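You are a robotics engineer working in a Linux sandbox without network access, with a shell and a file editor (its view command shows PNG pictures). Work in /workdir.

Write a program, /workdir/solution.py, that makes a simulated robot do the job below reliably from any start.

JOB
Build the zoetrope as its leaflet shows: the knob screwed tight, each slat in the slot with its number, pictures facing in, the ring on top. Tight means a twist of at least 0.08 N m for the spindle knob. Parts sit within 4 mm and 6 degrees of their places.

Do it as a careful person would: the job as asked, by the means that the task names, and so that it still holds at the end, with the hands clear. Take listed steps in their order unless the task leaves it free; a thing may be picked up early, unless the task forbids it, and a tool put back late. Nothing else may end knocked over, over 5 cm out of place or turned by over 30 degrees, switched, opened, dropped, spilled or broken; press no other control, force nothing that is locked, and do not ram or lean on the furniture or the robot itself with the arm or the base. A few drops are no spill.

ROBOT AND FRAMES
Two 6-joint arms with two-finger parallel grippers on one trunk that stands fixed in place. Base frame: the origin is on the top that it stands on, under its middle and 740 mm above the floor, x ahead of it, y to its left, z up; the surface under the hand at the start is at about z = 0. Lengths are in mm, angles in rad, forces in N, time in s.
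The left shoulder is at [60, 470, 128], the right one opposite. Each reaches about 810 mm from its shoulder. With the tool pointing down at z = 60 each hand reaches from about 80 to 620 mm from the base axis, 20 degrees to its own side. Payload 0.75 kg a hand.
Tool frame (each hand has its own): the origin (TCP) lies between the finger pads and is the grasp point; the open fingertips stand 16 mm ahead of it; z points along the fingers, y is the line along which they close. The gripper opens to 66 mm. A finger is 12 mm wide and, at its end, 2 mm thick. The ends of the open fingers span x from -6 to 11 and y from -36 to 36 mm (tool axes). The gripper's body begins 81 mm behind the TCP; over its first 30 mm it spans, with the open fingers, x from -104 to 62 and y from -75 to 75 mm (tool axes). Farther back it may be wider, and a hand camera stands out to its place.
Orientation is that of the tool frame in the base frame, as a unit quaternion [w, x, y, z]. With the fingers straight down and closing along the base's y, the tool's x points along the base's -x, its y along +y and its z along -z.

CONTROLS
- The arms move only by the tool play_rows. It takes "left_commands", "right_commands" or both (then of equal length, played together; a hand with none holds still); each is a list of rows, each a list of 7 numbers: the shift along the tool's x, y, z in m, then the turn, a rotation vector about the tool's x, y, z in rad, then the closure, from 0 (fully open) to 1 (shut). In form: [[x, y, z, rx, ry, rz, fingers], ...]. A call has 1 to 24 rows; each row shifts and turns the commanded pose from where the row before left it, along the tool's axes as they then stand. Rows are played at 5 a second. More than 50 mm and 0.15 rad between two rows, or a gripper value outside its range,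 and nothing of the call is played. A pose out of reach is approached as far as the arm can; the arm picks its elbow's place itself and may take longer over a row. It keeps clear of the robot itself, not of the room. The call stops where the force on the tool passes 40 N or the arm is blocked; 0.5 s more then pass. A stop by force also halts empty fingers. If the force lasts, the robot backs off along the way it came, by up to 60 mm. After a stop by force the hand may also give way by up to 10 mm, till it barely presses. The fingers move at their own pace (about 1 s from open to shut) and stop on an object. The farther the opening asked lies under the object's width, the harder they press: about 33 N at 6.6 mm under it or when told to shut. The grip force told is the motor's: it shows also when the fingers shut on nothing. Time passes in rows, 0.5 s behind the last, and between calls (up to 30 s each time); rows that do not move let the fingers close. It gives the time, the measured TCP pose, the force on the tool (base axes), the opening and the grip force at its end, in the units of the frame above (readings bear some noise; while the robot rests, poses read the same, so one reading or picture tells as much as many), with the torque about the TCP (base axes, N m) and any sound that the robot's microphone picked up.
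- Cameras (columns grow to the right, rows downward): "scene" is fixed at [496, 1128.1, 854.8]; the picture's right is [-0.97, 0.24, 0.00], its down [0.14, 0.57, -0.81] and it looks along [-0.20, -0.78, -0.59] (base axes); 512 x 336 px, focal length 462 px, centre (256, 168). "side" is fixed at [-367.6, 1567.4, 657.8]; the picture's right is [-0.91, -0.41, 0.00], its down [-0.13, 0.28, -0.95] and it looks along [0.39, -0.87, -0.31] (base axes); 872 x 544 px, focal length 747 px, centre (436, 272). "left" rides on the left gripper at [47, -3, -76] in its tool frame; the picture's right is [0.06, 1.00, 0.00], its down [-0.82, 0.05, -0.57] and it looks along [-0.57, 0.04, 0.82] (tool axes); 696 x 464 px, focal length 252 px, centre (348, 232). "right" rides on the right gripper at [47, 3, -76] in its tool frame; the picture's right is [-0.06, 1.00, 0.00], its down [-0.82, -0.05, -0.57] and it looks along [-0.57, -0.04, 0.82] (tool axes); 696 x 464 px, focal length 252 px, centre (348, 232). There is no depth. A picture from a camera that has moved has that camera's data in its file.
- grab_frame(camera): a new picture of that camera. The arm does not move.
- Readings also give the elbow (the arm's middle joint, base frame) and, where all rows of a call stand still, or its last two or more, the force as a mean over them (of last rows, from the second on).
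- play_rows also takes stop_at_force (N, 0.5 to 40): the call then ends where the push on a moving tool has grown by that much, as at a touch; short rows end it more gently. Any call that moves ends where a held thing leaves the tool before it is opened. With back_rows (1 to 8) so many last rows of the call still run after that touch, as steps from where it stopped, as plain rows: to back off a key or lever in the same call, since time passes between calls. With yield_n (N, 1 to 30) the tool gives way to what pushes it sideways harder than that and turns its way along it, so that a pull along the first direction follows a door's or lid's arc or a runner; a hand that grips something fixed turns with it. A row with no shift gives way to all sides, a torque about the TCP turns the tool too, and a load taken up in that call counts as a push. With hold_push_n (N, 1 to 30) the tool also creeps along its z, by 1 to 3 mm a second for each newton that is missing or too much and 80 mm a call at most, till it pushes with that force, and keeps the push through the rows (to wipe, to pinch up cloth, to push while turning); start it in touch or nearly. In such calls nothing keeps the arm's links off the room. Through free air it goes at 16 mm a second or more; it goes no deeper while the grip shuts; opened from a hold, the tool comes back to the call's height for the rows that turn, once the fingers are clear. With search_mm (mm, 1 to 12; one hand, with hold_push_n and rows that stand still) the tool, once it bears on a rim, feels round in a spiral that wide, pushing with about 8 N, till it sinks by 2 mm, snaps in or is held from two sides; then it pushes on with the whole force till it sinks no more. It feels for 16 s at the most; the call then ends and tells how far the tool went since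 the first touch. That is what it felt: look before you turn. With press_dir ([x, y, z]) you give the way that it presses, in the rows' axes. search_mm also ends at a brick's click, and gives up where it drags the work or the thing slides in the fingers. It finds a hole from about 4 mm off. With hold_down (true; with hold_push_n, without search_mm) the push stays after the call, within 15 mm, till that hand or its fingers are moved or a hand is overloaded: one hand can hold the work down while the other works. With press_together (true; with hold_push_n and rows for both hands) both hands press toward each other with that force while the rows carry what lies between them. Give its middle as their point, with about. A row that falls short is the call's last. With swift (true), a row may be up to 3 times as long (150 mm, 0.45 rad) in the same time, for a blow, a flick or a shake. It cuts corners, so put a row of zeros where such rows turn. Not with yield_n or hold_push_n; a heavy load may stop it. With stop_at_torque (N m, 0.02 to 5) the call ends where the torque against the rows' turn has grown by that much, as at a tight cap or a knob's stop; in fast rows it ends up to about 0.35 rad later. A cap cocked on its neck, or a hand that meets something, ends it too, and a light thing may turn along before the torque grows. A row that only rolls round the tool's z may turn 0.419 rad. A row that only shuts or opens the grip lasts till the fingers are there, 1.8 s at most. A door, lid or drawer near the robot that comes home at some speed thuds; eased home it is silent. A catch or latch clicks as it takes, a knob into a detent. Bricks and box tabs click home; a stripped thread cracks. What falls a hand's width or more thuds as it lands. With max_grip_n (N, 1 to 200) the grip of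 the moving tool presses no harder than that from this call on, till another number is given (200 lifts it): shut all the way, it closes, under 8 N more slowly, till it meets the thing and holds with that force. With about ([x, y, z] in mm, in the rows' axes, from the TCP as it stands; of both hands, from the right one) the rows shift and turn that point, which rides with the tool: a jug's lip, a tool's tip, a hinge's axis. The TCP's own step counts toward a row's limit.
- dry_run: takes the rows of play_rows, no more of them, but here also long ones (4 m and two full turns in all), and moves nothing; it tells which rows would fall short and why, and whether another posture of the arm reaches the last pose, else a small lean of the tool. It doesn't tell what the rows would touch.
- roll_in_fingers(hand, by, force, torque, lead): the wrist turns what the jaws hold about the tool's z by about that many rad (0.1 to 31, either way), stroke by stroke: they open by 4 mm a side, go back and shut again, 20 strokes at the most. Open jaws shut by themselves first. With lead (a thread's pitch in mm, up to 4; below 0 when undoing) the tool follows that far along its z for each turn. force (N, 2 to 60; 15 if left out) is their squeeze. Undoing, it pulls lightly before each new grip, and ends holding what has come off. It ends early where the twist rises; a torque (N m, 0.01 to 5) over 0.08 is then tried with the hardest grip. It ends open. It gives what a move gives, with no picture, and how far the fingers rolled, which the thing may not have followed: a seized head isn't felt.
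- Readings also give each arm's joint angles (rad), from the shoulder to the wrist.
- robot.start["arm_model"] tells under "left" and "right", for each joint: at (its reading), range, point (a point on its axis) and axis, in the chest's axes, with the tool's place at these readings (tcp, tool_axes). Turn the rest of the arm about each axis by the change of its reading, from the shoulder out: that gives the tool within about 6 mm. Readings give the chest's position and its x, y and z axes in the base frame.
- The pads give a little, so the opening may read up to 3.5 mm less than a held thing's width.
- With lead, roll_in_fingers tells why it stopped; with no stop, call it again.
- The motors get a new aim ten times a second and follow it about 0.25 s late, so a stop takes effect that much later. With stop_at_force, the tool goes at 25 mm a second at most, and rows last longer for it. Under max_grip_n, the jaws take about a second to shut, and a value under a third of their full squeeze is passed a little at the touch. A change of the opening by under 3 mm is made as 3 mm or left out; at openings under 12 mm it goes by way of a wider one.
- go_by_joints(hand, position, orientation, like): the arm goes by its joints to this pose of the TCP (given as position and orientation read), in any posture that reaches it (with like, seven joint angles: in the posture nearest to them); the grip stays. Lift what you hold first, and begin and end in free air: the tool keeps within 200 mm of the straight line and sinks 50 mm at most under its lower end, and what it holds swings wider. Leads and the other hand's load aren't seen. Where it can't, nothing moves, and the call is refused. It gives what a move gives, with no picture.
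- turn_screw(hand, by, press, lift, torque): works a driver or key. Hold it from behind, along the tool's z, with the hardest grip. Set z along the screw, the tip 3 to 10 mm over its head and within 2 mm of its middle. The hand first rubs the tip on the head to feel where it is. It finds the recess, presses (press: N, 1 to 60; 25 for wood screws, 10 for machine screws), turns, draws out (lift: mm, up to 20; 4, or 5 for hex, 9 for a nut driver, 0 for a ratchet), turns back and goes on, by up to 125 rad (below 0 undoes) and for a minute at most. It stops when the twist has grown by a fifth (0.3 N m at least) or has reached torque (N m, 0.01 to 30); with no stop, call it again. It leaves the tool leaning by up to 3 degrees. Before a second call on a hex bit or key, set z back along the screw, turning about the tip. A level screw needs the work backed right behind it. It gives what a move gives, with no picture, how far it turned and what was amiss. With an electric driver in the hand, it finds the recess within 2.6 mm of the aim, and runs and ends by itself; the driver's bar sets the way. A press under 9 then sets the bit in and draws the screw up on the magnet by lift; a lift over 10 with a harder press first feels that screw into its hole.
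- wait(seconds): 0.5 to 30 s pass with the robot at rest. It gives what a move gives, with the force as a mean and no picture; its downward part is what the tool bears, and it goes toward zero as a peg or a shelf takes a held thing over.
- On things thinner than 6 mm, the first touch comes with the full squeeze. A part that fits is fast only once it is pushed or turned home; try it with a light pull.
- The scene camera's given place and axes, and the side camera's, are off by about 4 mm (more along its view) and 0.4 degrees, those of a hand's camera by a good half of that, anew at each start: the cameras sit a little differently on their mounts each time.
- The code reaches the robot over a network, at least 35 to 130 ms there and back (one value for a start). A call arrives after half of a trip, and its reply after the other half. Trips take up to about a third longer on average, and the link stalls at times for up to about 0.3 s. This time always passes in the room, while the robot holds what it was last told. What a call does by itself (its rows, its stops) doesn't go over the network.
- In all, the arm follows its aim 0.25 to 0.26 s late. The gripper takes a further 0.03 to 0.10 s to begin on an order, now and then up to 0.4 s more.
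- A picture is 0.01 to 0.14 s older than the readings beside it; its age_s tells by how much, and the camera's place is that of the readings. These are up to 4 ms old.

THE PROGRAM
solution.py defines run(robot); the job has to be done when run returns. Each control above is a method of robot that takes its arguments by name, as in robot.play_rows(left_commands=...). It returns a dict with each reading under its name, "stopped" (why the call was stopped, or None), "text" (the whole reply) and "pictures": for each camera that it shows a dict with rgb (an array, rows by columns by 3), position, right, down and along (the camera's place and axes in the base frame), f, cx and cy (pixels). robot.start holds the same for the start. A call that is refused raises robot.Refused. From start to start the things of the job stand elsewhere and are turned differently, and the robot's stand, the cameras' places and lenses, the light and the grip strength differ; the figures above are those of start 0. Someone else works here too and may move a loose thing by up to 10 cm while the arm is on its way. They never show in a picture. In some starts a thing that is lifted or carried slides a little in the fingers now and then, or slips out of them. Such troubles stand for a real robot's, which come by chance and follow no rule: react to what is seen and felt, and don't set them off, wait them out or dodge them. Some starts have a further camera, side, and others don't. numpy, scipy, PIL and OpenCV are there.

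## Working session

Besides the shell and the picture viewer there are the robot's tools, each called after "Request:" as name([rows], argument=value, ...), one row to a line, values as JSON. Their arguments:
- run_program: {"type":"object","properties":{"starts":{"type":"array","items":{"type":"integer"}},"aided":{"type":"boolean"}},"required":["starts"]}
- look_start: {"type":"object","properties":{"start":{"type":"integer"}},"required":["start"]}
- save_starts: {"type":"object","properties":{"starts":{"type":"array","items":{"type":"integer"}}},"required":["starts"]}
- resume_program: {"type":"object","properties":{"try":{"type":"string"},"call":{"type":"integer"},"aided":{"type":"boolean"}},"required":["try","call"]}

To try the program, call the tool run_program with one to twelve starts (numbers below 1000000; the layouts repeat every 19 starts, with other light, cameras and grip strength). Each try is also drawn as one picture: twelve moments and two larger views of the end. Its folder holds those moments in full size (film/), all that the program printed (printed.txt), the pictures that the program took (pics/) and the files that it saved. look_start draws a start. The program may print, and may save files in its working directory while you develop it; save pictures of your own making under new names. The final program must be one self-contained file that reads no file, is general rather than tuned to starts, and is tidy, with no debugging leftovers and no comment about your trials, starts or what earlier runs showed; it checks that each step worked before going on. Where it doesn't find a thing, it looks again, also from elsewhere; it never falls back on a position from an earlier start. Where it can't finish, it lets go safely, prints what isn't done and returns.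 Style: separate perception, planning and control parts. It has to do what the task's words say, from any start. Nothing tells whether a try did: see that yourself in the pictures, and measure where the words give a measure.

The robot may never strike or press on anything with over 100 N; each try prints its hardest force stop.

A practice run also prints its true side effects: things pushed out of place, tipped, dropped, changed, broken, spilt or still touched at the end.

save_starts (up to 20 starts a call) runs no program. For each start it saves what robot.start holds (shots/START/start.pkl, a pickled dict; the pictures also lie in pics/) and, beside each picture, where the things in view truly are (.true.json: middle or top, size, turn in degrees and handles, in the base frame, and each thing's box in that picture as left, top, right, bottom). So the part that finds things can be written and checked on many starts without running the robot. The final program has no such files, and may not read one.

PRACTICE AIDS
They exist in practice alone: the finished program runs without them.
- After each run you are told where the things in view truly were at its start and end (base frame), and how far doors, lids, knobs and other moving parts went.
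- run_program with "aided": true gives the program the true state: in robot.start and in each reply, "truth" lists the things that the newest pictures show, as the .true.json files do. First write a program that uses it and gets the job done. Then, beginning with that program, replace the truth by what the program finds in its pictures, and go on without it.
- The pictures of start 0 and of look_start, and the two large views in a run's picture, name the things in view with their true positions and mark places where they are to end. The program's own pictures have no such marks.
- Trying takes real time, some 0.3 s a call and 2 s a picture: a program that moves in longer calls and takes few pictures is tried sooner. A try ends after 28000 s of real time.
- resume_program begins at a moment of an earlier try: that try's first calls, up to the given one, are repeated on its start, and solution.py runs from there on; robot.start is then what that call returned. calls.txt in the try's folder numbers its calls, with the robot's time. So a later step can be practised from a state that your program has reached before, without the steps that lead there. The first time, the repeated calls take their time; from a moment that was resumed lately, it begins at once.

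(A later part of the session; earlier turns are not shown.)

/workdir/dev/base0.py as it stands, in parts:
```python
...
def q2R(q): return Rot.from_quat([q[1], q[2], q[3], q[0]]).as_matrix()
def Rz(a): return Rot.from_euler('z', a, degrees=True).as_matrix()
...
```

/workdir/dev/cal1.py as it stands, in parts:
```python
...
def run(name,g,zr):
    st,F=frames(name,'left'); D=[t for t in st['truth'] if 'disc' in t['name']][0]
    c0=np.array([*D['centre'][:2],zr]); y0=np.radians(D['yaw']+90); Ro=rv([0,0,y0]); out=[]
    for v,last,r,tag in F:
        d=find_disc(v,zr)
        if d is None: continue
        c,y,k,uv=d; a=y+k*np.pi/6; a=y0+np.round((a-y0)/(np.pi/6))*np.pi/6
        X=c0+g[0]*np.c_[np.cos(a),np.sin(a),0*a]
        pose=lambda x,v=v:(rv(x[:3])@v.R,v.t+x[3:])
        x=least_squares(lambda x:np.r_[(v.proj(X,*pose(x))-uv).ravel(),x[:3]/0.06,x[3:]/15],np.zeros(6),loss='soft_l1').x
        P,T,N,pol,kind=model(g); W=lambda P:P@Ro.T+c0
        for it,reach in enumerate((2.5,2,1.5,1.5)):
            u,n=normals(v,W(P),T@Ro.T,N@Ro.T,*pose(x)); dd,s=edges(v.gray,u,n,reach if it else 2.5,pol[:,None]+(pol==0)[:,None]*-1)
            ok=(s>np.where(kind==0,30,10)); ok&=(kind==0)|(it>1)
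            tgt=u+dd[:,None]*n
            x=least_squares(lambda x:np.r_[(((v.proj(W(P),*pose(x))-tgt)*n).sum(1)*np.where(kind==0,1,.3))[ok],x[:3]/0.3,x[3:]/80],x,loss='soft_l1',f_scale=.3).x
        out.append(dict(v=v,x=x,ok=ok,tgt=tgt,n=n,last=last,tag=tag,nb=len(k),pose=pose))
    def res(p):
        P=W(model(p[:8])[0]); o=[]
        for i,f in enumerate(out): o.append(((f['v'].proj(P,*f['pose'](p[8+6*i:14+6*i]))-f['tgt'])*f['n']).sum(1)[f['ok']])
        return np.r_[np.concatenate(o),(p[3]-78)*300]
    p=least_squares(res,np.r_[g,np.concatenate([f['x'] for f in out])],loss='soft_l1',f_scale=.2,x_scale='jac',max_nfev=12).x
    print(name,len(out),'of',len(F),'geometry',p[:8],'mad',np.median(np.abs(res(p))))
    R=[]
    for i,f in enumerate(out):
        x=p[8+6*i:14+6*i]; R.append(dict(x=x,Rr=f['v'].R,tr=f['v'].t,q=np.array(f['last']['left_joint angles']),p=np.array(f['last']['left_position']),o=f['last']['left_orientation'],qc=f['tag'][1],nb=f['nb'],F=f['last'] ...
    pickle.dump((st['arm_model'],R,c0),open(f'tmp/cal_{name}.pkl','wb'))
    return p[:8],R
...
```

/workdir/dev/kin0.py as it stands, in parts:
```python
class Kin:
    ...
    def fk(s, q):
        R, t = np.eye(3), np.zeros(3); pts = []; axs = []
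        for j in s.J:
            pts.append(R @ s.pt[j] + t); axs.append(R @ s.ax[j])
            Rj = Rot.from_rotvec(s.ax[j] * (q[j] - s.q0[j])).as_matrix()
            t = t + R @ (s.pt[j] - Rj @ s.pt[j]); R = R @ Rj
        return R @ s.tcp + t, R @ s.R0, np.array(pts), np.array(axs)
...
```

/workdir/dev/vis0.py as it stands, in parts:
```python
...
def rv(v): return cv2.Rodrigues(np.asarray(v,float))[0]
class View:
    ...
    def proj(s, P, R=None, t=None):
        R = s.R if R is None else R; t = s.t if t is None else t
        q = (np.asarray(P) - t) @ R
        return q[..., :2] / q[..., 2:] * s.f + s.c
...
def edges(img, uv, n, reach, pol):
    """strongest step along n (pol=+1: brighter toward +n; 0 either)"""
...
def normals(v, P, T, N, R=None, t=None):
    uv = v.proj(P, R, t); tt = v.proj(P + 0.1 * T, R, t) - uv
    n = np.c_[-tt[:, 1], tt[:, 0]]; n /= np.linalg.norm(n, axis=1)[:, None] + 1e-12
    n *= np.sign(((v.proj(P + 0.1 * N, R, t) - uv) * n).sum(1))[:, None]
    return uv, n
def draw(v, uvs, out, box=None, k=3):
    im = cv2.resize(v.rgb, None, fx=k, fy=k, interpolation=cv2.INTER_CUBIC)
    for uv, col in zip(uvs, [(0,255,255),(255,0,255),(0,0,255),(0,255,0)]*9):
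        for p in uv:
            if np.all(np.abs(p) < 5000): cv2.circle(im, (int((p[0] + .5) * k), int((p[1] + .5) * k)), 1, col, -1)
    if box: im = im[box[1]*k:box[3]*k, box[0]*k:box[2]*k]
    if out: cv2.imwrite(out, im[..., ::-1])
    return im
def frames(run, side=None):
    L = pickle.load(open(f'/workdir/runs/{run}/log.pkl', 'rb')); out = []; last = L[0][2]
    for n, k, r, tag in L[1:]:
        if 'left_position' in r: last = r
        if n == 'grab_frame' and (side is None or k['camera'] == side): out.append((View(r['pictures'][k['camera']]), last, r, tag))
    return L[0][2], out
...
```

View /workdir/tmp/m.png

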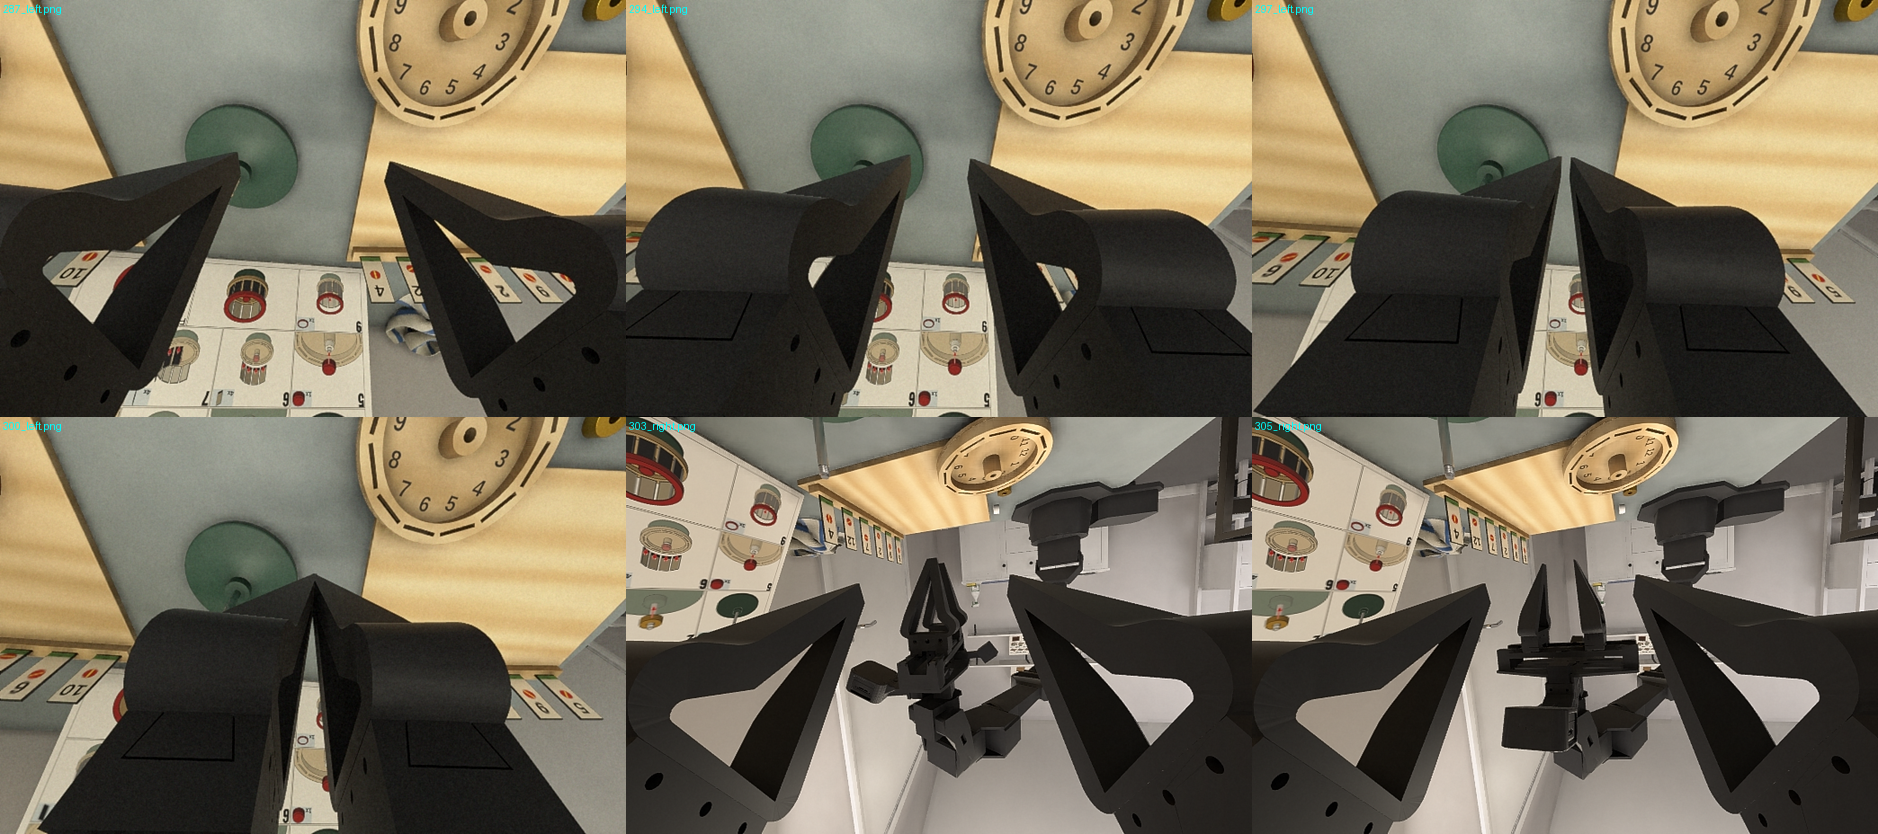

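View /workdir/runs/005_start2/film.png

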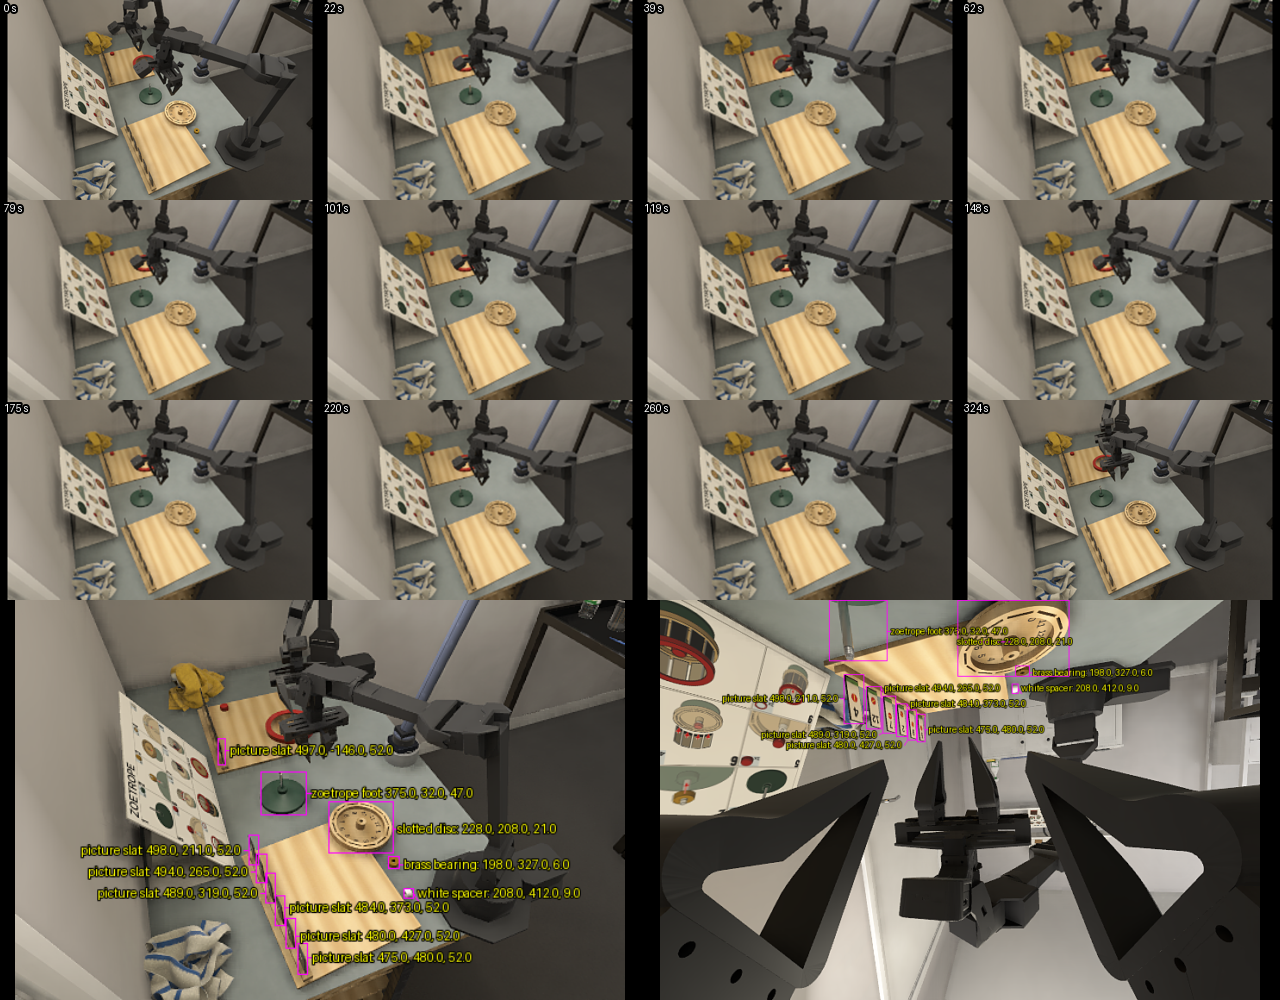

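```bash
cd /workdir; cat > /tmp/t.py <<'EOF'
exec(open('dev/vis0.py').read()); exec(open('dev/base0.py').read()); exec(open('dev/kin0.py').read())
np.set_printoptions(precision=2, suppress=True, linewidth=250)
J=[0,1,3,4,5,6]
for run in ('005_start2','004_start4','004_start7'):
  L=pickle.load(open(f'runs/{run}/log.pkl','rb')); K=Kin(L[0][2]['arm_model']['left'],np.array([0,0,128.]))
  X=[];T=[];Q=[]
  for n,k,r,tag in L:
    if n=='play_rows' and tag and tag[0]!='pics':
        q=np.array(r['left_joint angles']); 
        if np.abs(q-tag[1]).max()>0.05: continue
        p,R,pts,axs=K.fk(q); Jm=np.r_[np.cross(axs,p-pts).T,axs.T]
        e=np.r_[np.array(r['left_position'])-p,Rot.from_matrix(q2R(r['left_orientation'])@R.T).as_rotvec()]
        W=np.array([1/.1]*3+[1/.001]*3); A=np.r_[Jm*W[:,None],np.eye(6)/.0006]; dq=np.linalg.lstsq(A,np.r_[e*W,np.zeros(6)],rcond=None)[0]
        tau=Jm.T@np.r_[np.array(r['left_contact_force'])/1000,r['left_moment']]
        X.append(1000*(tag[1][J]-q[J]-dq));T.append(tau);Q.append(q[J])
  X=np.array(X);T=np.array(T);Q=np.array(Q);print(run,len(X))
  for nm,sl in (('all',slice(None)),('last',slice(-160,None))):
   for j in range(6):
    a,b=np.polyfit(T[sl,j],X[sl,j],1); print(nm,'  j',j,'mrad/Nm %.1f off %.1f resid %.2f  sdX %.1f tau range %.2f %.2f'%(a,b,(X[sl,j]-a*T[sl,j]-b).std(),X[sl,j].std(),*np.percentile(T[sl,j],[3,97])))
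EOF
python3 /tmp/t.py
```

```text
005_start2 246
all   j 0 mrad/Nm -2.5 off -2.8 resid 3.44  sdX 3.5 tau range -0.44 0.40
all   j 1 mrad/Nm -5.1 off -9.7 resid 8.08  sdX 9.7 tau range -1.48 2.00
all   j 2 mrad/Nm -2.1 off 5.3 resid 4.55  sdX 6.0 tau range -3.39 3.34
all   j 3 mrad/Nm -9.3 off 4.2 resid 2.69  sdX 2.9 tau range -0.21 0.22
all   j 4 mrad/Nm -1.3 off -4.4 resid 3.61  sdX 3.9 tau range -2.39 2.22
all   j 5 mrad/Nm -35.2 off -2.2 resid 4.56  sdX 4.6 tau range -0.04 0.05
last   j 0 mrad/Nm -3.4 off -4.1 resid 2.87  sdX 3.0 tau range -0.44 0.40
last   j 1 mrad/Nm -3.5 off -12.7 resid 7.72  sdX 8.5 tau range -1.51 1.99
last   j 2 mrad/Nm -2.3 off 5.6 resid 4.82  sdX 6.7 tau range -3.57 3.48
last   j 3 mrad/Nm -8.7 off 4.7 resid 2.76  sdX 3.0 tau range -0.21 0.22
last   j 4 mrad/Nm -0.7 off -3.4 resid 3.75  sdX 3.9 tau range -2.49 2.26
last   j 5 mrad/Nm -29.0 off -4.8 resid 3.08  sdX 3.2 tau range -0.04 0.04
004_start4 229
all   j 0 mrad/Nm 0.5 off -2.3 resid 2.15  sdX 2.2 tau range -0.44 0.37
all   j 1 mrad/Nm -4.2 off -2.4 resid 5.50  sdX 5.8 tau range -0.69 0.94
all   j 2 mrad/Nm -2.5 off 4.5 resid 3.95  sdX 5.3 tau range -2.49 2.80
all   j 3 mrad/Nm -4.0 off -0.4 resid 2.32  sdX 2.4 tau range -0.27 0.26
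all   j 4 mrad/Nm -0.1 off -1.2 resid 3.78  sdX 3.8 tau range -1.51 1.66
all   j 5 mrad/Nm -41.6 off -2.8 resid 3.65  sdX 3.8 tau range -0.05 0.04
last   j 0 mrad/Nm -0.1 off -2.8 resid 1.50  sdX 1.5 tau range -0.36 0.29
last   j 1 mrad/Nm -7.3 off -3.5 resid 3.31  sdX 4.6 tau range -0.73 0.95
last   j 2 mrad/Nm -1.7 off 5.6 resid 2.41  sdX 3.0 tau range -1.84 2.20
last   j 3 mrad/Nm -4.6 off -0.4 resid 1.87  sdX 2.0 tau range -0.19 0.25
last   j 4 mrad/Nm -1.2 off -1.2 resid 3.24  sdX 3.3 tau range -1.06 0.95
last   j 5 mrad/Nm -11.9 off -3.8 resid 2.69  sdX 2.7 tau range -0.05 0.03
004_start7 229
all   j 0 mrad/Nm -1.0 off 1.6 resid 2.45  sdX 2.5 tau range -0.48 0.51
all   j 1 mrad/Nm -2.8 off -2.1 resid 6.05  sdX 6.2 tau range -0.78 1.19
all   j 2 mrad/Nm -2.0 off 3.3 resid 3.52  sdX 4.7 tau range -2.84 3.29
all   j 3 mrad/Nm -7.2 off 1.4 resid 3.26  sdX 3.4 tau range -0.31 0.25
all   j 4 mrad/Nm -0.1 off -3.2 resid 3.43  sdX 3.4 tau range -1.87 1.83
all   j 5 mrad/Nm -17.6 off 3.9 resid 3.73  sdX 3.8 tau range -0.04 0.05
last   j 0 mrad/Nm -0.4 off 1.7 resid 1.65  sdX 1.7 tau range -0.40 0.38
last   j 1 mrad/Nm -5.2 off -2.1 resid 4.44  sdX 5.1 tau range -0.75 1.07
last   j 2 mrad/Nm -1.7 off 3.1 resid 2.81  sdX 3.5 tau range -2.28 2.14
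last   j 3 mrad/Nm -7.9 off 0.7 resid 2.19  sdX 2.4 tau range -0.24 0.25
last   j 4 mrad/Nm -1.7 off -3.7 resid 2.57  sdX 2.8 tau range -1.35 1.04
last   j 5 mrad/Nm -1.4 off 4.7 resid 2.37  sdX 2.4 tau range -0.04 0.04
```

```bash
cd /workdir; cat >> /tmp/t.py <<'EOF'
  if run=='005_start2':
    A=np.c_[T,np.ones(len(T))]; B=np.linalg.lstsq(A,X,rcond=None)[0]; print(B.T,(X-A@B).std(0))
    A=np.c_[X,np.ones(len(T))]; B=np.linalg.lstsq(A,T,rcond=None)[0]; print(1000*B.T,(T-A@B).std(0),T.std(0))
    for i in range(10,90,4): print(X[i],T[i])
    break
EOF
python3 /tmp/t.py | tail -35
```

```text
last   j 3 mrad/Nm -8.7 off 4.7 resid 2.76  sdX 3.0 tau range -0.21 0.22
last   j 4 mrad/Nm -0.7 off -3.4 resid 3.75  sdX 3.9 tau range -2.49 2.26
last   j 5 mrad/Nm -29.0 off -4.8 resid 3.08  sdX 3.2 tau range -0.04 0.04
[[ -1.17  -1.95   1.54  -2.52  -1.6   -0.13  -2.4 ]
 [ -2.36 -10.03   4.12   2.09   1.4  -17.76  -8.52]
 [  2.79  -8.18   5.74  -4.04  -8.47  11.91   6.52]
 [ 10.8   -0.15  -0.14 -25.83   0.23   7.53   4.56]
 [ -2.31  -6.32   9.07   1.23 -13.01 -17.66  -4.28]
 [  0.86  -1.37   0.82  -0.52  -0.07 -26.21  -1.86]] [3.29 3.34 3.22 2.33 3.18 4.4 ]
[[ -17.63   -2.9     4.77   -5.62   -3.14    9.68  -87.37]
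 [  -5.58  -44.55 -125.38   -7.23  -55.5    -2.59  242.34]
 [ -46.76   84.67 -228.62  -11.05 -162.69  -59.03 1364.5 ]
 [  -9.95   -1.59    1.29  -16.49   -1.03    2.38   23.89]
 [ -36.21   90.04 -114.26   -0.46 -113.35  -46.82  856.87]
 [   0.53   -0.33   -0.14   -1.35   -0.6    -1.21    0.89]] [0.22 0.44 1.01 0.11 0.51 0.02] [0.22 1.05 1.81 0.12 1.13 0.02]
[  0.04  -0.63   3.91   2.82 -10.62   4.55] [ 0.19  0.63  1.88  0.09  1.27 -0.03]
[ 3.43  3.    6.85  6.32 -0.53  5.13] [ 0.2  -1.38 -1.56  0.02 -0.34 -0.01]
[ 1.18  3.58  6.51  5.7  -2.64  3.87] [-0.04 -1.68 -1.99 -0.02 -0.47 -0.03]
[ 2.07  2.72  8.18  5.25 -2.91  3.66] [-0.05 -1.47 -1.84 -0.02 -0.56 -0.01]
[ 2.22  1.38  8.32  9.56 -4.07  2.95] [ 0.05 -0.49 -0.36 -0.03  0.1  -0.02]
[ 0.7   1.57  9.83  8.17 -7.42  3.18] [ 0.05 -0.47  0.76  0.01  0.66  0.01]
[ 5.    1.02 12.7   6.25 -6.06  7.35] [ 0.24 -0.82  0.11  0.09  0.35 -0.03]
[ 4.35  1.77  9.07  4.71 -7.3   6.04] [ 0.13 -0.45  0.95  0.06  0.78  0.01]
[ 2.08  1.56  5.24  5.11 -6.96  3.96] [ 0.03 -0.38  0.8   0.01  0.75  0.02]
[-1.64 -4.7   3.83  1.61 -7.49  0.59] [ 0.06 -0.09  0.06  0.11  0.26  0.05]
[-0.98 -7.96  2.27 -2.36 -7.56  3.49] [0.21 1.08 1.52 0.12 0.58 0.01]
[ -3.17 -11.94   2.41   0.45  -9.91   0.77] [-0.29  1.52  2.41 -0.09  0.98 -0.01]
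[ -1.75 -14.84   1.6    3.03  -1.5    2.29] [-0.17 -0.33 -2.84 -0.02 -1.86  0.02]
[ -1.89 -17.61  -0.83   5.01  -6.01   2.15] [-0.09  1.84  2.1   0.02  0.53  0.01]
[ -1.61 -20.7    0.56   1.23  -8.16   2.94] [ 0.02  0.98 -0.55 -0.01 -0.8   0.04]
[ -3.09 -21.61   1.06   0.    -6.44   1.03] [0.26 1.85 1.88 0.21 0.34 0.04]
[ -5.06 -20.15  -0.23   3.86  -3.75  -1.11] [ 0.17  1.24 -0.46  0.17 -1.03  0.03]
[ -5.89 -22.41  -2.01   1.73  -4.22  -3.57] [ 0.    1.51  0.    0.06 -0.68 -0.  ]
[ -5.32 -23.15   1.34  -1.02  -6.42  -1.43] [0.47 2.12 1.76 0.3  0.11 0.02]
[ -4.17 -19.75  -0.18   1.73  -2.48  -4.02] [-0.07  1.01 -0.18  0.08 -0.75  0.04]
```

```bash
cd /workdir; cat > /tmp/t.py <<'EOF'
exec(open('dev/vis0.py').read()); exec(open('dev/base0.py').read()); exec(open('dev/kin0.py').read())
np.set_printoptions(precision=2, suppress=True, linewidth=250)
for run,sl in (('005_start2',slice(0,7)),('004_start4',slice(36,50))):
  st,F=frames(run,'left'); K=Kin(st['arm_model']['left'],np.array([0,0,128.]))
  for v,last,r,tag in F[sl]:
    p=np.array(last['left_position']); R=q2R(last['left_orientation']); pq,Rq=K.fk(np.array(last['left_joint angles']))[:2]
    m0=np.array([-0.4905, -0.4620, 1.4587])
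    print('cam in tool',R.T@(v.t-p),1000*(Rot.from_matrix(R.T@v.R).as_rotvec()-m0),'| fk',Rq.T@(v.t-pq),1000*(Rot.from_matrix(Rq.T@v.R).as_rotvec()-m0), '| tcp-fk',p-pq)
EOF
python3 /tmp/t.py
```

```text
cam in tool [ 46.    -3.93 -75.66] [-0.81 -1.05  0.92] | fk [ 46.18  -3.97 -75.91] [-2.1  -2.58  0.07] | tcp-fk [-0.05 -0.04  0.33]
cam in tool [ 46.14  -3.82 -75.67] [-1.15 -1.82 -1.66] | fk [ 46.38  -3.96 -76.01] [-0.61 -2.41 -0.2 ] | tcp-fk [-0.25 -0.24  0.33]
cam in tool [ 46.1   -3.93 -75.76] [-1.56 -0.04  1.34] | fk [ 46.36  -4.11 -76.25] [-0.2  -2.96 -0.36] | tcp-fk [-0.18 -0.39  0.52]
cam in tool [ 45.99  -3.92 -75.66] [-0.27  0.14 -0.86] | fk [ 46.25  -4.17 -76.17] [-0.66 -4.07 -0.5 ] | tcp-fk [-0.04 -0.48  0.63]
cam in tool [ 46.2   -3.93 -75.66] [-1.81 -1.12  1.23] | fk [ 46.53  -3.96 -75.69] [-1.01 -2.02  0.28] | tcp-fk [-0.32 -0.11  0.02]
cam in tool [ 46.82  -3.92 -75.84] [ 0.19 -0.27  2.43] | fk [ 46.57  -3.74 -75.69] [-0.94 -0.58  0.67] | tcp-fk [ 0.31  0.25 -0.15]
cam in tool [ 46.76  -4.2  -75.84] [-0.99  0.7   1.72] | fk [ 46.57  -3.67 -75.91] [-0.78  0.23 -0.79] | tcp-fk [0.23 0.54 0.05]
cam in tool [ 46.6   -4.08 -75.94] [-0.35  1.6  -0.18] | fk [ 46.88  -4.   -76.04] [-0.73 -0.8   1.59] | tcp-fk [-0.12 -0.07  0.2 ]
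cam in tool [ 46.85  -3.82 -76.08] [-0.68  0.86  0.67] | fk [ 46.99  -4.16 -75.79] [1.11 0.79 1.68] | tcp-fk [-0.28 -0.46 -0.3 ]
cam in tool [ 46.92  -3.96 -75.82] [-2.86 -0.27  0.29] | fk [ 46.73  -3.87 -75.84] [-0.26  1.1  -0.23] | tcp-fk [-0.02  0.03 -0.1 ]
cam in tool [ 46.47  -4.18 -76.37] [-1.29 -1.19 -0.44] | fk [ 46.72  -4.07 -76.61] [ 0.05 -2.86 -1.03] | tcp-fk [-0.18 -0.05  0.28]
cam in tool [ 46.86  -3.58 -76.05] [ 0.27 -0.05  0.22] | fk [ 47.09  -3.71 -76.07] [-0.49 -0.1   1.3 ] | tcp-fk [-0.19 -0.11  0.08]
cam in tool [ 46.69  -4.   -75.8 ] [-1.03  0.55  0.73] | fk [ 47.16  -3.97 -75.93] [-1.83 -0.55  2.23] | tcp-fk [-0.34 -0.03  0.25]
cam in tool [ 46.39  -4.2  -75.37] [0.96 1.53 1.21] | fk [ 46.83  -4.23 -75.65] [0.12 1.22 2.74] | tcp-fk [-0.33 -0.03  0.37]
cam in tool [ 46.53  -4.06 -75.69] [-1.65 -0.98  1.2 ] | fk [ 46.4   -4.24 -75.72] [-0.55 -0.98  1.94] | tcp-fk [ 0.08 -0.26 -0.03]
cam in tool [ 46.74  -3.9  -75.96] [-1.01  0.27  0.63] | fk [ 46.78  -4.11 -75.41] [-0.21  3.01  2.6 ] | tcp-fk [-0.33 -0.15 -0.61]
cam in tool [ 46.65  -4.06 -76.11] [-1.61  0.63  1.44] | fk [ 46.92  -4.1  -76.  ] [ 0.19 -0.74  2.25] | tcp-fk [-0.3  -0.23 -0.08]
cam in tool [ 46.8   -3.66 -75.99] [-0.45 -0.3   1.82] | fk [ 46.95  -4.01 -75.89] [ 0.15 -0.13 -0.03] | tcp-fk [-0.2  -0.33 -0.08]
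cam in tool [ 46.47  -3.98 -75.84] [0.61 1.36 0.43] | fk [ 46.66  -3.93 -76.06] [-0.47 -0.14  1.15] | tcp-fk [-0.01  0.01  0.3 ]
```

```bash
cd /workdir
python3 - <<'EOF'
import cv2,numpy as np,glob
fs=sorted(glob.glob('/workdir/runs/005_start2/pics/*left.png'))
ims=[]
for f in (fs[1],fs[3],fs[4]):
    im=cv2.imread(f)[160:280,215:475]; im=(255*(im/255.)**0.5).astype(np.uint8); ims.append(cv2.resize(im,None,fx=4,fy=4,interpolation=cv2.INTER_CUBIC))
im=cv2.imread(sorted(glob.glob('/workdir/runs/005_start2/pics/*right.png'))[1])[145:265,280:410];im2=cv2.imread(sorted(glob.glob('/workdir/runs/005_start2/pics/*right.png'))[2])[145:265,280:410]
im=np.hstack([im,im2]); im=(255*(im/255.)**0.5).astype(np.uint8); ims.append(cv2.resize(im,None,fx=4,fy=4,interpolation=cv2.INTER_CUBIC))
M=np.vstack([np.hstack(ims[:2]),np.hstack(ims[2:])]); cv2.imwrite('/workdir/tmp/m.png',cv2.resize(M,None,fx=.75,fy=.75,interpolation=cv2.INTER_AREA))
EOF
```

```text
(no output)
```

View /workdir/tmp/m.png

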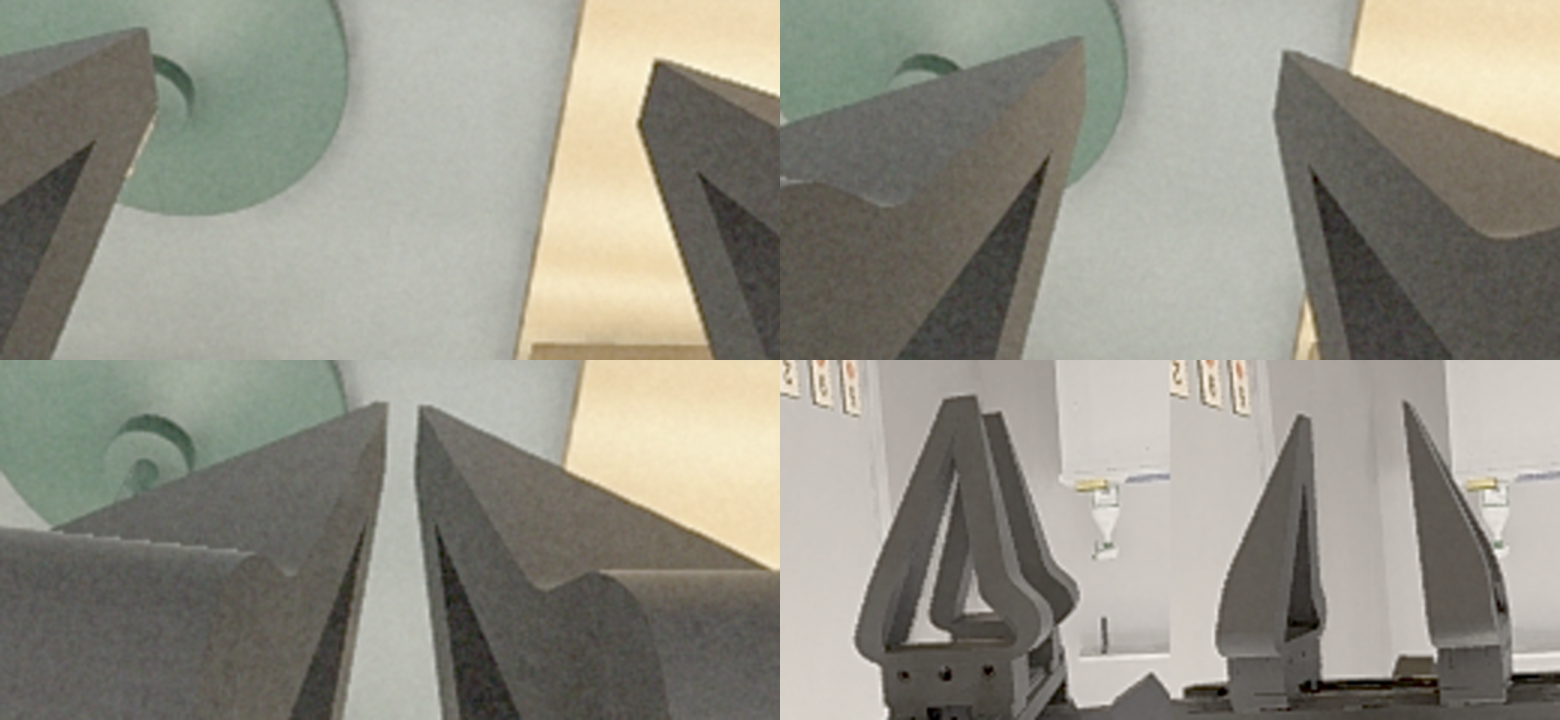

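```bash
cd /workdir; cat > dev/cal3.py <<'EOF'
exec(open('dev/vis0.py').read()); exec(open('dev/base0.py').read())
from scipy.sparse import lil_matrix
def mount(side):
    s=-1 if side=='left' else 1; a=np.radians(34.9)
    B=np.array([[0,1,0],[-np.cos(a),0,-np.sin(a)],[-np.sin(a),0,np.cos(a)]]).T
    return Rz(3.3*s)@B, np.array([47.05,3*s,-76.])
for side,m in (('left',(-0.4905,-0.4618,1.4590)),('right',(-0.4688,-0.4971,1.5748))): print(np.degrees(Rot.from_matrix(rv(m).T@mount(side)[0]).as_rotvec()))
G=[]
for i in range(19):
    s=pickle.load(open(f'shots/{i}/start.pkl','rb'))
    for side in ('left','right'):
        G.append((side,[(View(s['pictures'][side]),66.0)]))
        if i==2 and side=='left':
            st,F=frames('005_start2','left'); G[-1][1].extend([(f[0],g) for f,g in zip(F[:4],(66,46,26,4))]); print([f[1]['left_finger_gap'] for f in F], s['left_finger_gap'])
def lines(g,gap):
    V=[np.array([g[0],g[1],-4]),np.array([g[2],g[3],16]),np.array([g[2],g[4],16]),np.array([g[5],g[4],16]),np.array([g[6],g[7],-4])]
    P,T,N=[],[],[]
    for s in (1,-1):
        for a,b,n,k in ((0,1,(1,0.3,0.3),10),(2,3,(0,-1,.3),6),(3,4,(-.3,-1,0),10)):
            for t in np.linspace(.15,.85,k): P.append((V[a]+t*(V[b]-V[a])+[0,gap/2,0])*[1,s,1]);T.append((V[b]-V[a])*[1,s,1]/20);N.append(np.array(n)*[1,s,1])
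    return np.array(P),np.array(T),np.array(N)
g=np.array([11,8,4,1.5,0,-5,-11,0.8]); X=np.zeros((len(G),6))
cam=lambda side,x:(mount(side)[0]@rv(x[:3]),mount(side)[1]+x[3:])
for it,reach in enumerate((14,10,6,3,2,2)):
    obs=[]
    for i,(side,vs) in enumerate(G):
        for v,gap in vs:
            P,T,N=lines(g,gap); u,n=normals(v,P,T,N,*cam(side,X[i])); d,s=edges(np.log(v.gray+15) if it<3 else v.gray/100,u,n,reach,1); obs.append((i,v,gap,u+d[:,None]*n,n,s>0.08))
    def res(p):
        Ls={gap:lines(p[:8],gap)[0] for gap in (66,46,26,4)}
        return np.concatenate([((v.proj(Ls[gap],*cam(G[i][0],p[8+6*i:14+6*i]))-t)*n).sum(1)*ok/.3 for i,v,gap,t,n,ok in obs]+[(p[8:].reshape(-1,6)/[.0035,.0035,.0035,2,2,2]).ravel()])
    p=least_squares(res,np.r_[g,X.ravel()],loss='soft_l1',x_scale='jac',max_nfev=6).x; g=p[:8];X=p[8:].reshape(-1,6)
    print(g,np.median(np.abs(res(p)))*.3,np.mean([o[5].mean() for o in obs]))
print('mean',X.mean(0),'sd',X.std(0)*[57,57,57,1,1,1]); print(X[[8,14]]*[57,57,57,1,1,1]); print(X[:,3:].T)
ims=[draw(v,[v.proj(lines(g,gap)[0],*cam(G[i][0],X[i]))],None,(170,140,530,270),2) for i,v,gap,*_ in obs[4:10]]
cv2.imwrite('tmp/m.png',np.vstack([np.hstack(ims[k:k+2]) for k in (0,2,4)])[...,::-1])
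EOF
time OMP_NUM_THREADS=1 python3 dev/cal3.py
```

```text
[ 0.23 -0.09  0.13]
[ 0.16  0.06 -0.12]
[66.0, 46.0, 26.0, 4.0, 0.0] 66.0
[ 11.18   9.06   4.58   4.99   0.05  -4.71 -10.66   0.95] 1.8706176599067215 0.9624542124542126
[ 11.18   9.06   4.58   5.     0.05  -4.71 -10.65   0.95] 1.687041341921038 0.967948717948718
[ 11.13   8.83   4.64   5.36   0.07  -4.52 -10.45   1.04] 0.7131937376981777 0.9120879120879122
[ 10.89   7.7    4.82   6.26  -0.07  -4.33 -10.24   1.18] 0.2487889876526509 0.8296703296703297
[ 10.89   7.7    4.82   6.27  -0.08  -4.33 -10.23   1.18] 0.180307171010221 0.7815934065934067
[ 10.78   7.61   4.84   6.05  -0.23  -3.89 -10.27   1.35] 0.12666827088286592 0.7912087912087914
mean [-0.    0.   -0.   -1.93 -0.03 -0.2 ] sd [0.34 0.18 0.42 2.23 0.67 2.68]
[[-0.42  0.12 -0.   -0.86  0.33 -1.39]
 [-0.86  0.3   0.04 -2.18  0.68 -1.47]]
[[-2.77 -0.2  -3.04 -4.42 -4.48 -0.83  0.14 -1.49 -0.86 -0.72 -2.63 -1.95 -0.56 -3.12 -2.18 -0.55 -6.04 -1.22 -3.44 -4.08 -3.48  2.2  -5.78 -2.75 -2.59 -0.86 -2.97 -1.57 -1.82 -1.23  0.02 -0.68
  -6.09  6.03 -1.78 -4.26 -1.08 -0.06]
 [-0.41 -0.04  0.35 -0.5   0.14  0.78  0.59 -2.06  0.33 -1.53  1.49  0.12 -0.31 -1.22  0.68  0.18 -0.02 -0.09  0.19  0.11  0.05 -0.25  0.16  0.24 -0.08  1.38  0.1   0.18 -0.37  0.21  0.59 -0.93
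   0.17 -0.67  0.2   0.3  -0.42 -0.62]
 [ 1.    0.73  0.14  2.36 -0.9  -0.11 -2.01 -1.39 -1.39 -3.57 -0.78 -1.63 -2.78  0.61 -1.47 -5.14  1.77 -2.34 -0.64 -2.05  2.05  1.79 -1.09 -1.5  -0.61 -1.93  1.25  0.79  0.52  1.65 -0.07  0.65
   0.15 12.75 -0.65  0.16 -1.44 -2.49]]
real	0m17.023s
user	0m16.579s
sys	0m0.379s
```

View /workdir/tmp/m.png

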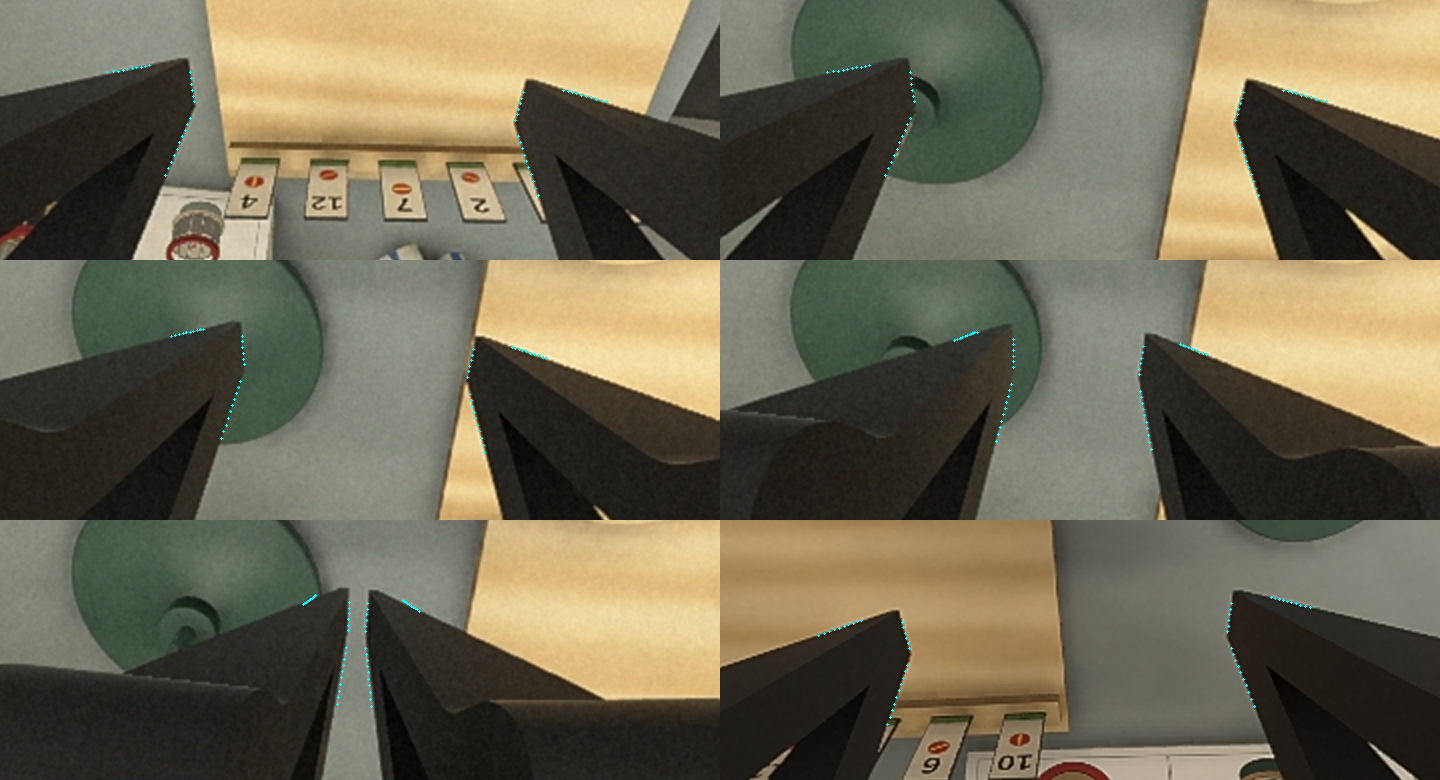

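```bash
cd /workdir; python3 - <<'EOF'
s=open('dev/cal3.py').read()
s=s.replace("    return Rz(3.3*s)@B, np.array([47.05,3*s,-76.])","    return rv((-0.4905,-0.4618,1.4590) if s<0 else (-0.4688,-0.4971,1.5748)), np.array([47.05,3*s,-76.])")
s=s.replace("g=np.array([11,8,4,1.5,0,-5,-11,0.8])","g=np.array([14,7,6.8,1.5,0,-2.2,-8.4,1.2])")
s=s.replace("(14,10,6,3,2,2)","(10,8,6,4,3,2,2)").replace("np.log(v.gray+15) if it<3 else v.gray/100","v.gray/100").replace("max_nfev=6","max_nfev=12")
s=s.replace("[(p[8:].reshape(-1,6)/[.0035,.0035,.0035,2,2,2]).ravel()]","[(p[8:].reshape(-1,6)/[.0035,.0035,.0035,2,2,2]).ravel(),p[8:].reshape(-1,6).mean(0)*[3000,3000,3000,10,10,10],[(p[3]-1.5)*5]]")
open('dev/cal3.py','w').write(s)
EOF
time OMP_NUM_THREADS=1 python3 dev/cal3.py
```

```text
[0. 0. 0.]
[0. 0. 0.]
[66.0, 46.0, 26.0, 4.0, 0.0] 66.0
[13.51  4.12  7.51  6.09  0.09 -1.81 -7.99  1.47] 0.25727611494479713 0.9771062271062272
[13.55  5.1   7.4   5.07  0.05 -1.78 -8.01  1.54] 0.1374680381297259 0.9958791208791208
[13.4   6.29  7.5   4.57  0.03 -1.69 -8.08  1.6 ] 0.11918893621712343 0.9945054945054946
[13.64  8.21  8.64  3.2  -0.02 -0.89 -7.75  1.77] 0.10116141904682201 0.9876373626373627
[13.1   9.96  8.89  2.03 -0.01 -0.96 -7.8   1.78] 0.09827813897090962 0.9885531135531137
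[12.95 10.56  9.01  1.61 -0.01 -0.97 -7.83  1.79] 0.09574084076698096 0.9871794871794871
[12.89 10.8   9.01  1.6  -0.01 -0.96 -7.87  1.81] 0.09692906050064946 0.9862637362637363
mean [ 0.   0.  -0.  -0.   0.1  0.2] sd [0.11 0.44 0.49 1.91 1.38 2.37]
[[ 0.05  0.09  0.03  0.38  1.49  1.24]
 [ 0.06  0.01  0.15  0.08  1.15 -2.81]]
[[-0.94  0.78 -0.52 -1.54  0.36  1.9   3.47  1.97  0.38  2.77 -0.88  1.37  0.52 -1.31  0.08  0.77 -3.01  2.04 -2.16 -0.86  0.02 -3.35 -3.51 -1.19  0.78  2.19 -1.8  -1.51  0.41 -1.3   2.35  1.53
  -4.17 -0.68 -0.03 -0.3   1.15  4.19]
 [-0.05 -4.2   0.69 -0.64  0.09  1.84  0.83 -2.68  1.49 -1.85  0.35  0.72 -2.34 -0.17  1.15  1.77  0.35  0.06  1.19  0.35 -0.36 -0.87  1.17  1.73 -0.37  2.19 -0.92 -1.87 -0.26  0.69  1.68 -0.07
   1.09 -0.53  1.33  0.91 -1.48  0.72]
 [ 2.27  0.06  1.46  0.83 -1.04 -0.78 -2.59 -1.67  1.24 -3.82  3.09 -2.27  2.39  2.71 -2.81 -1.83  3.27 -2.94  1.52 -2.51  1.58  3.13  1.67  1.27 -0.96 -2.47 -1.15  0.92  3.64  1.23  2.61  2.4
   2.3  -0.39  2.8   0.06 -0.85 -6.71]]
real	0m51.247s
user	0m50.907s
sys	0m0.332s
```

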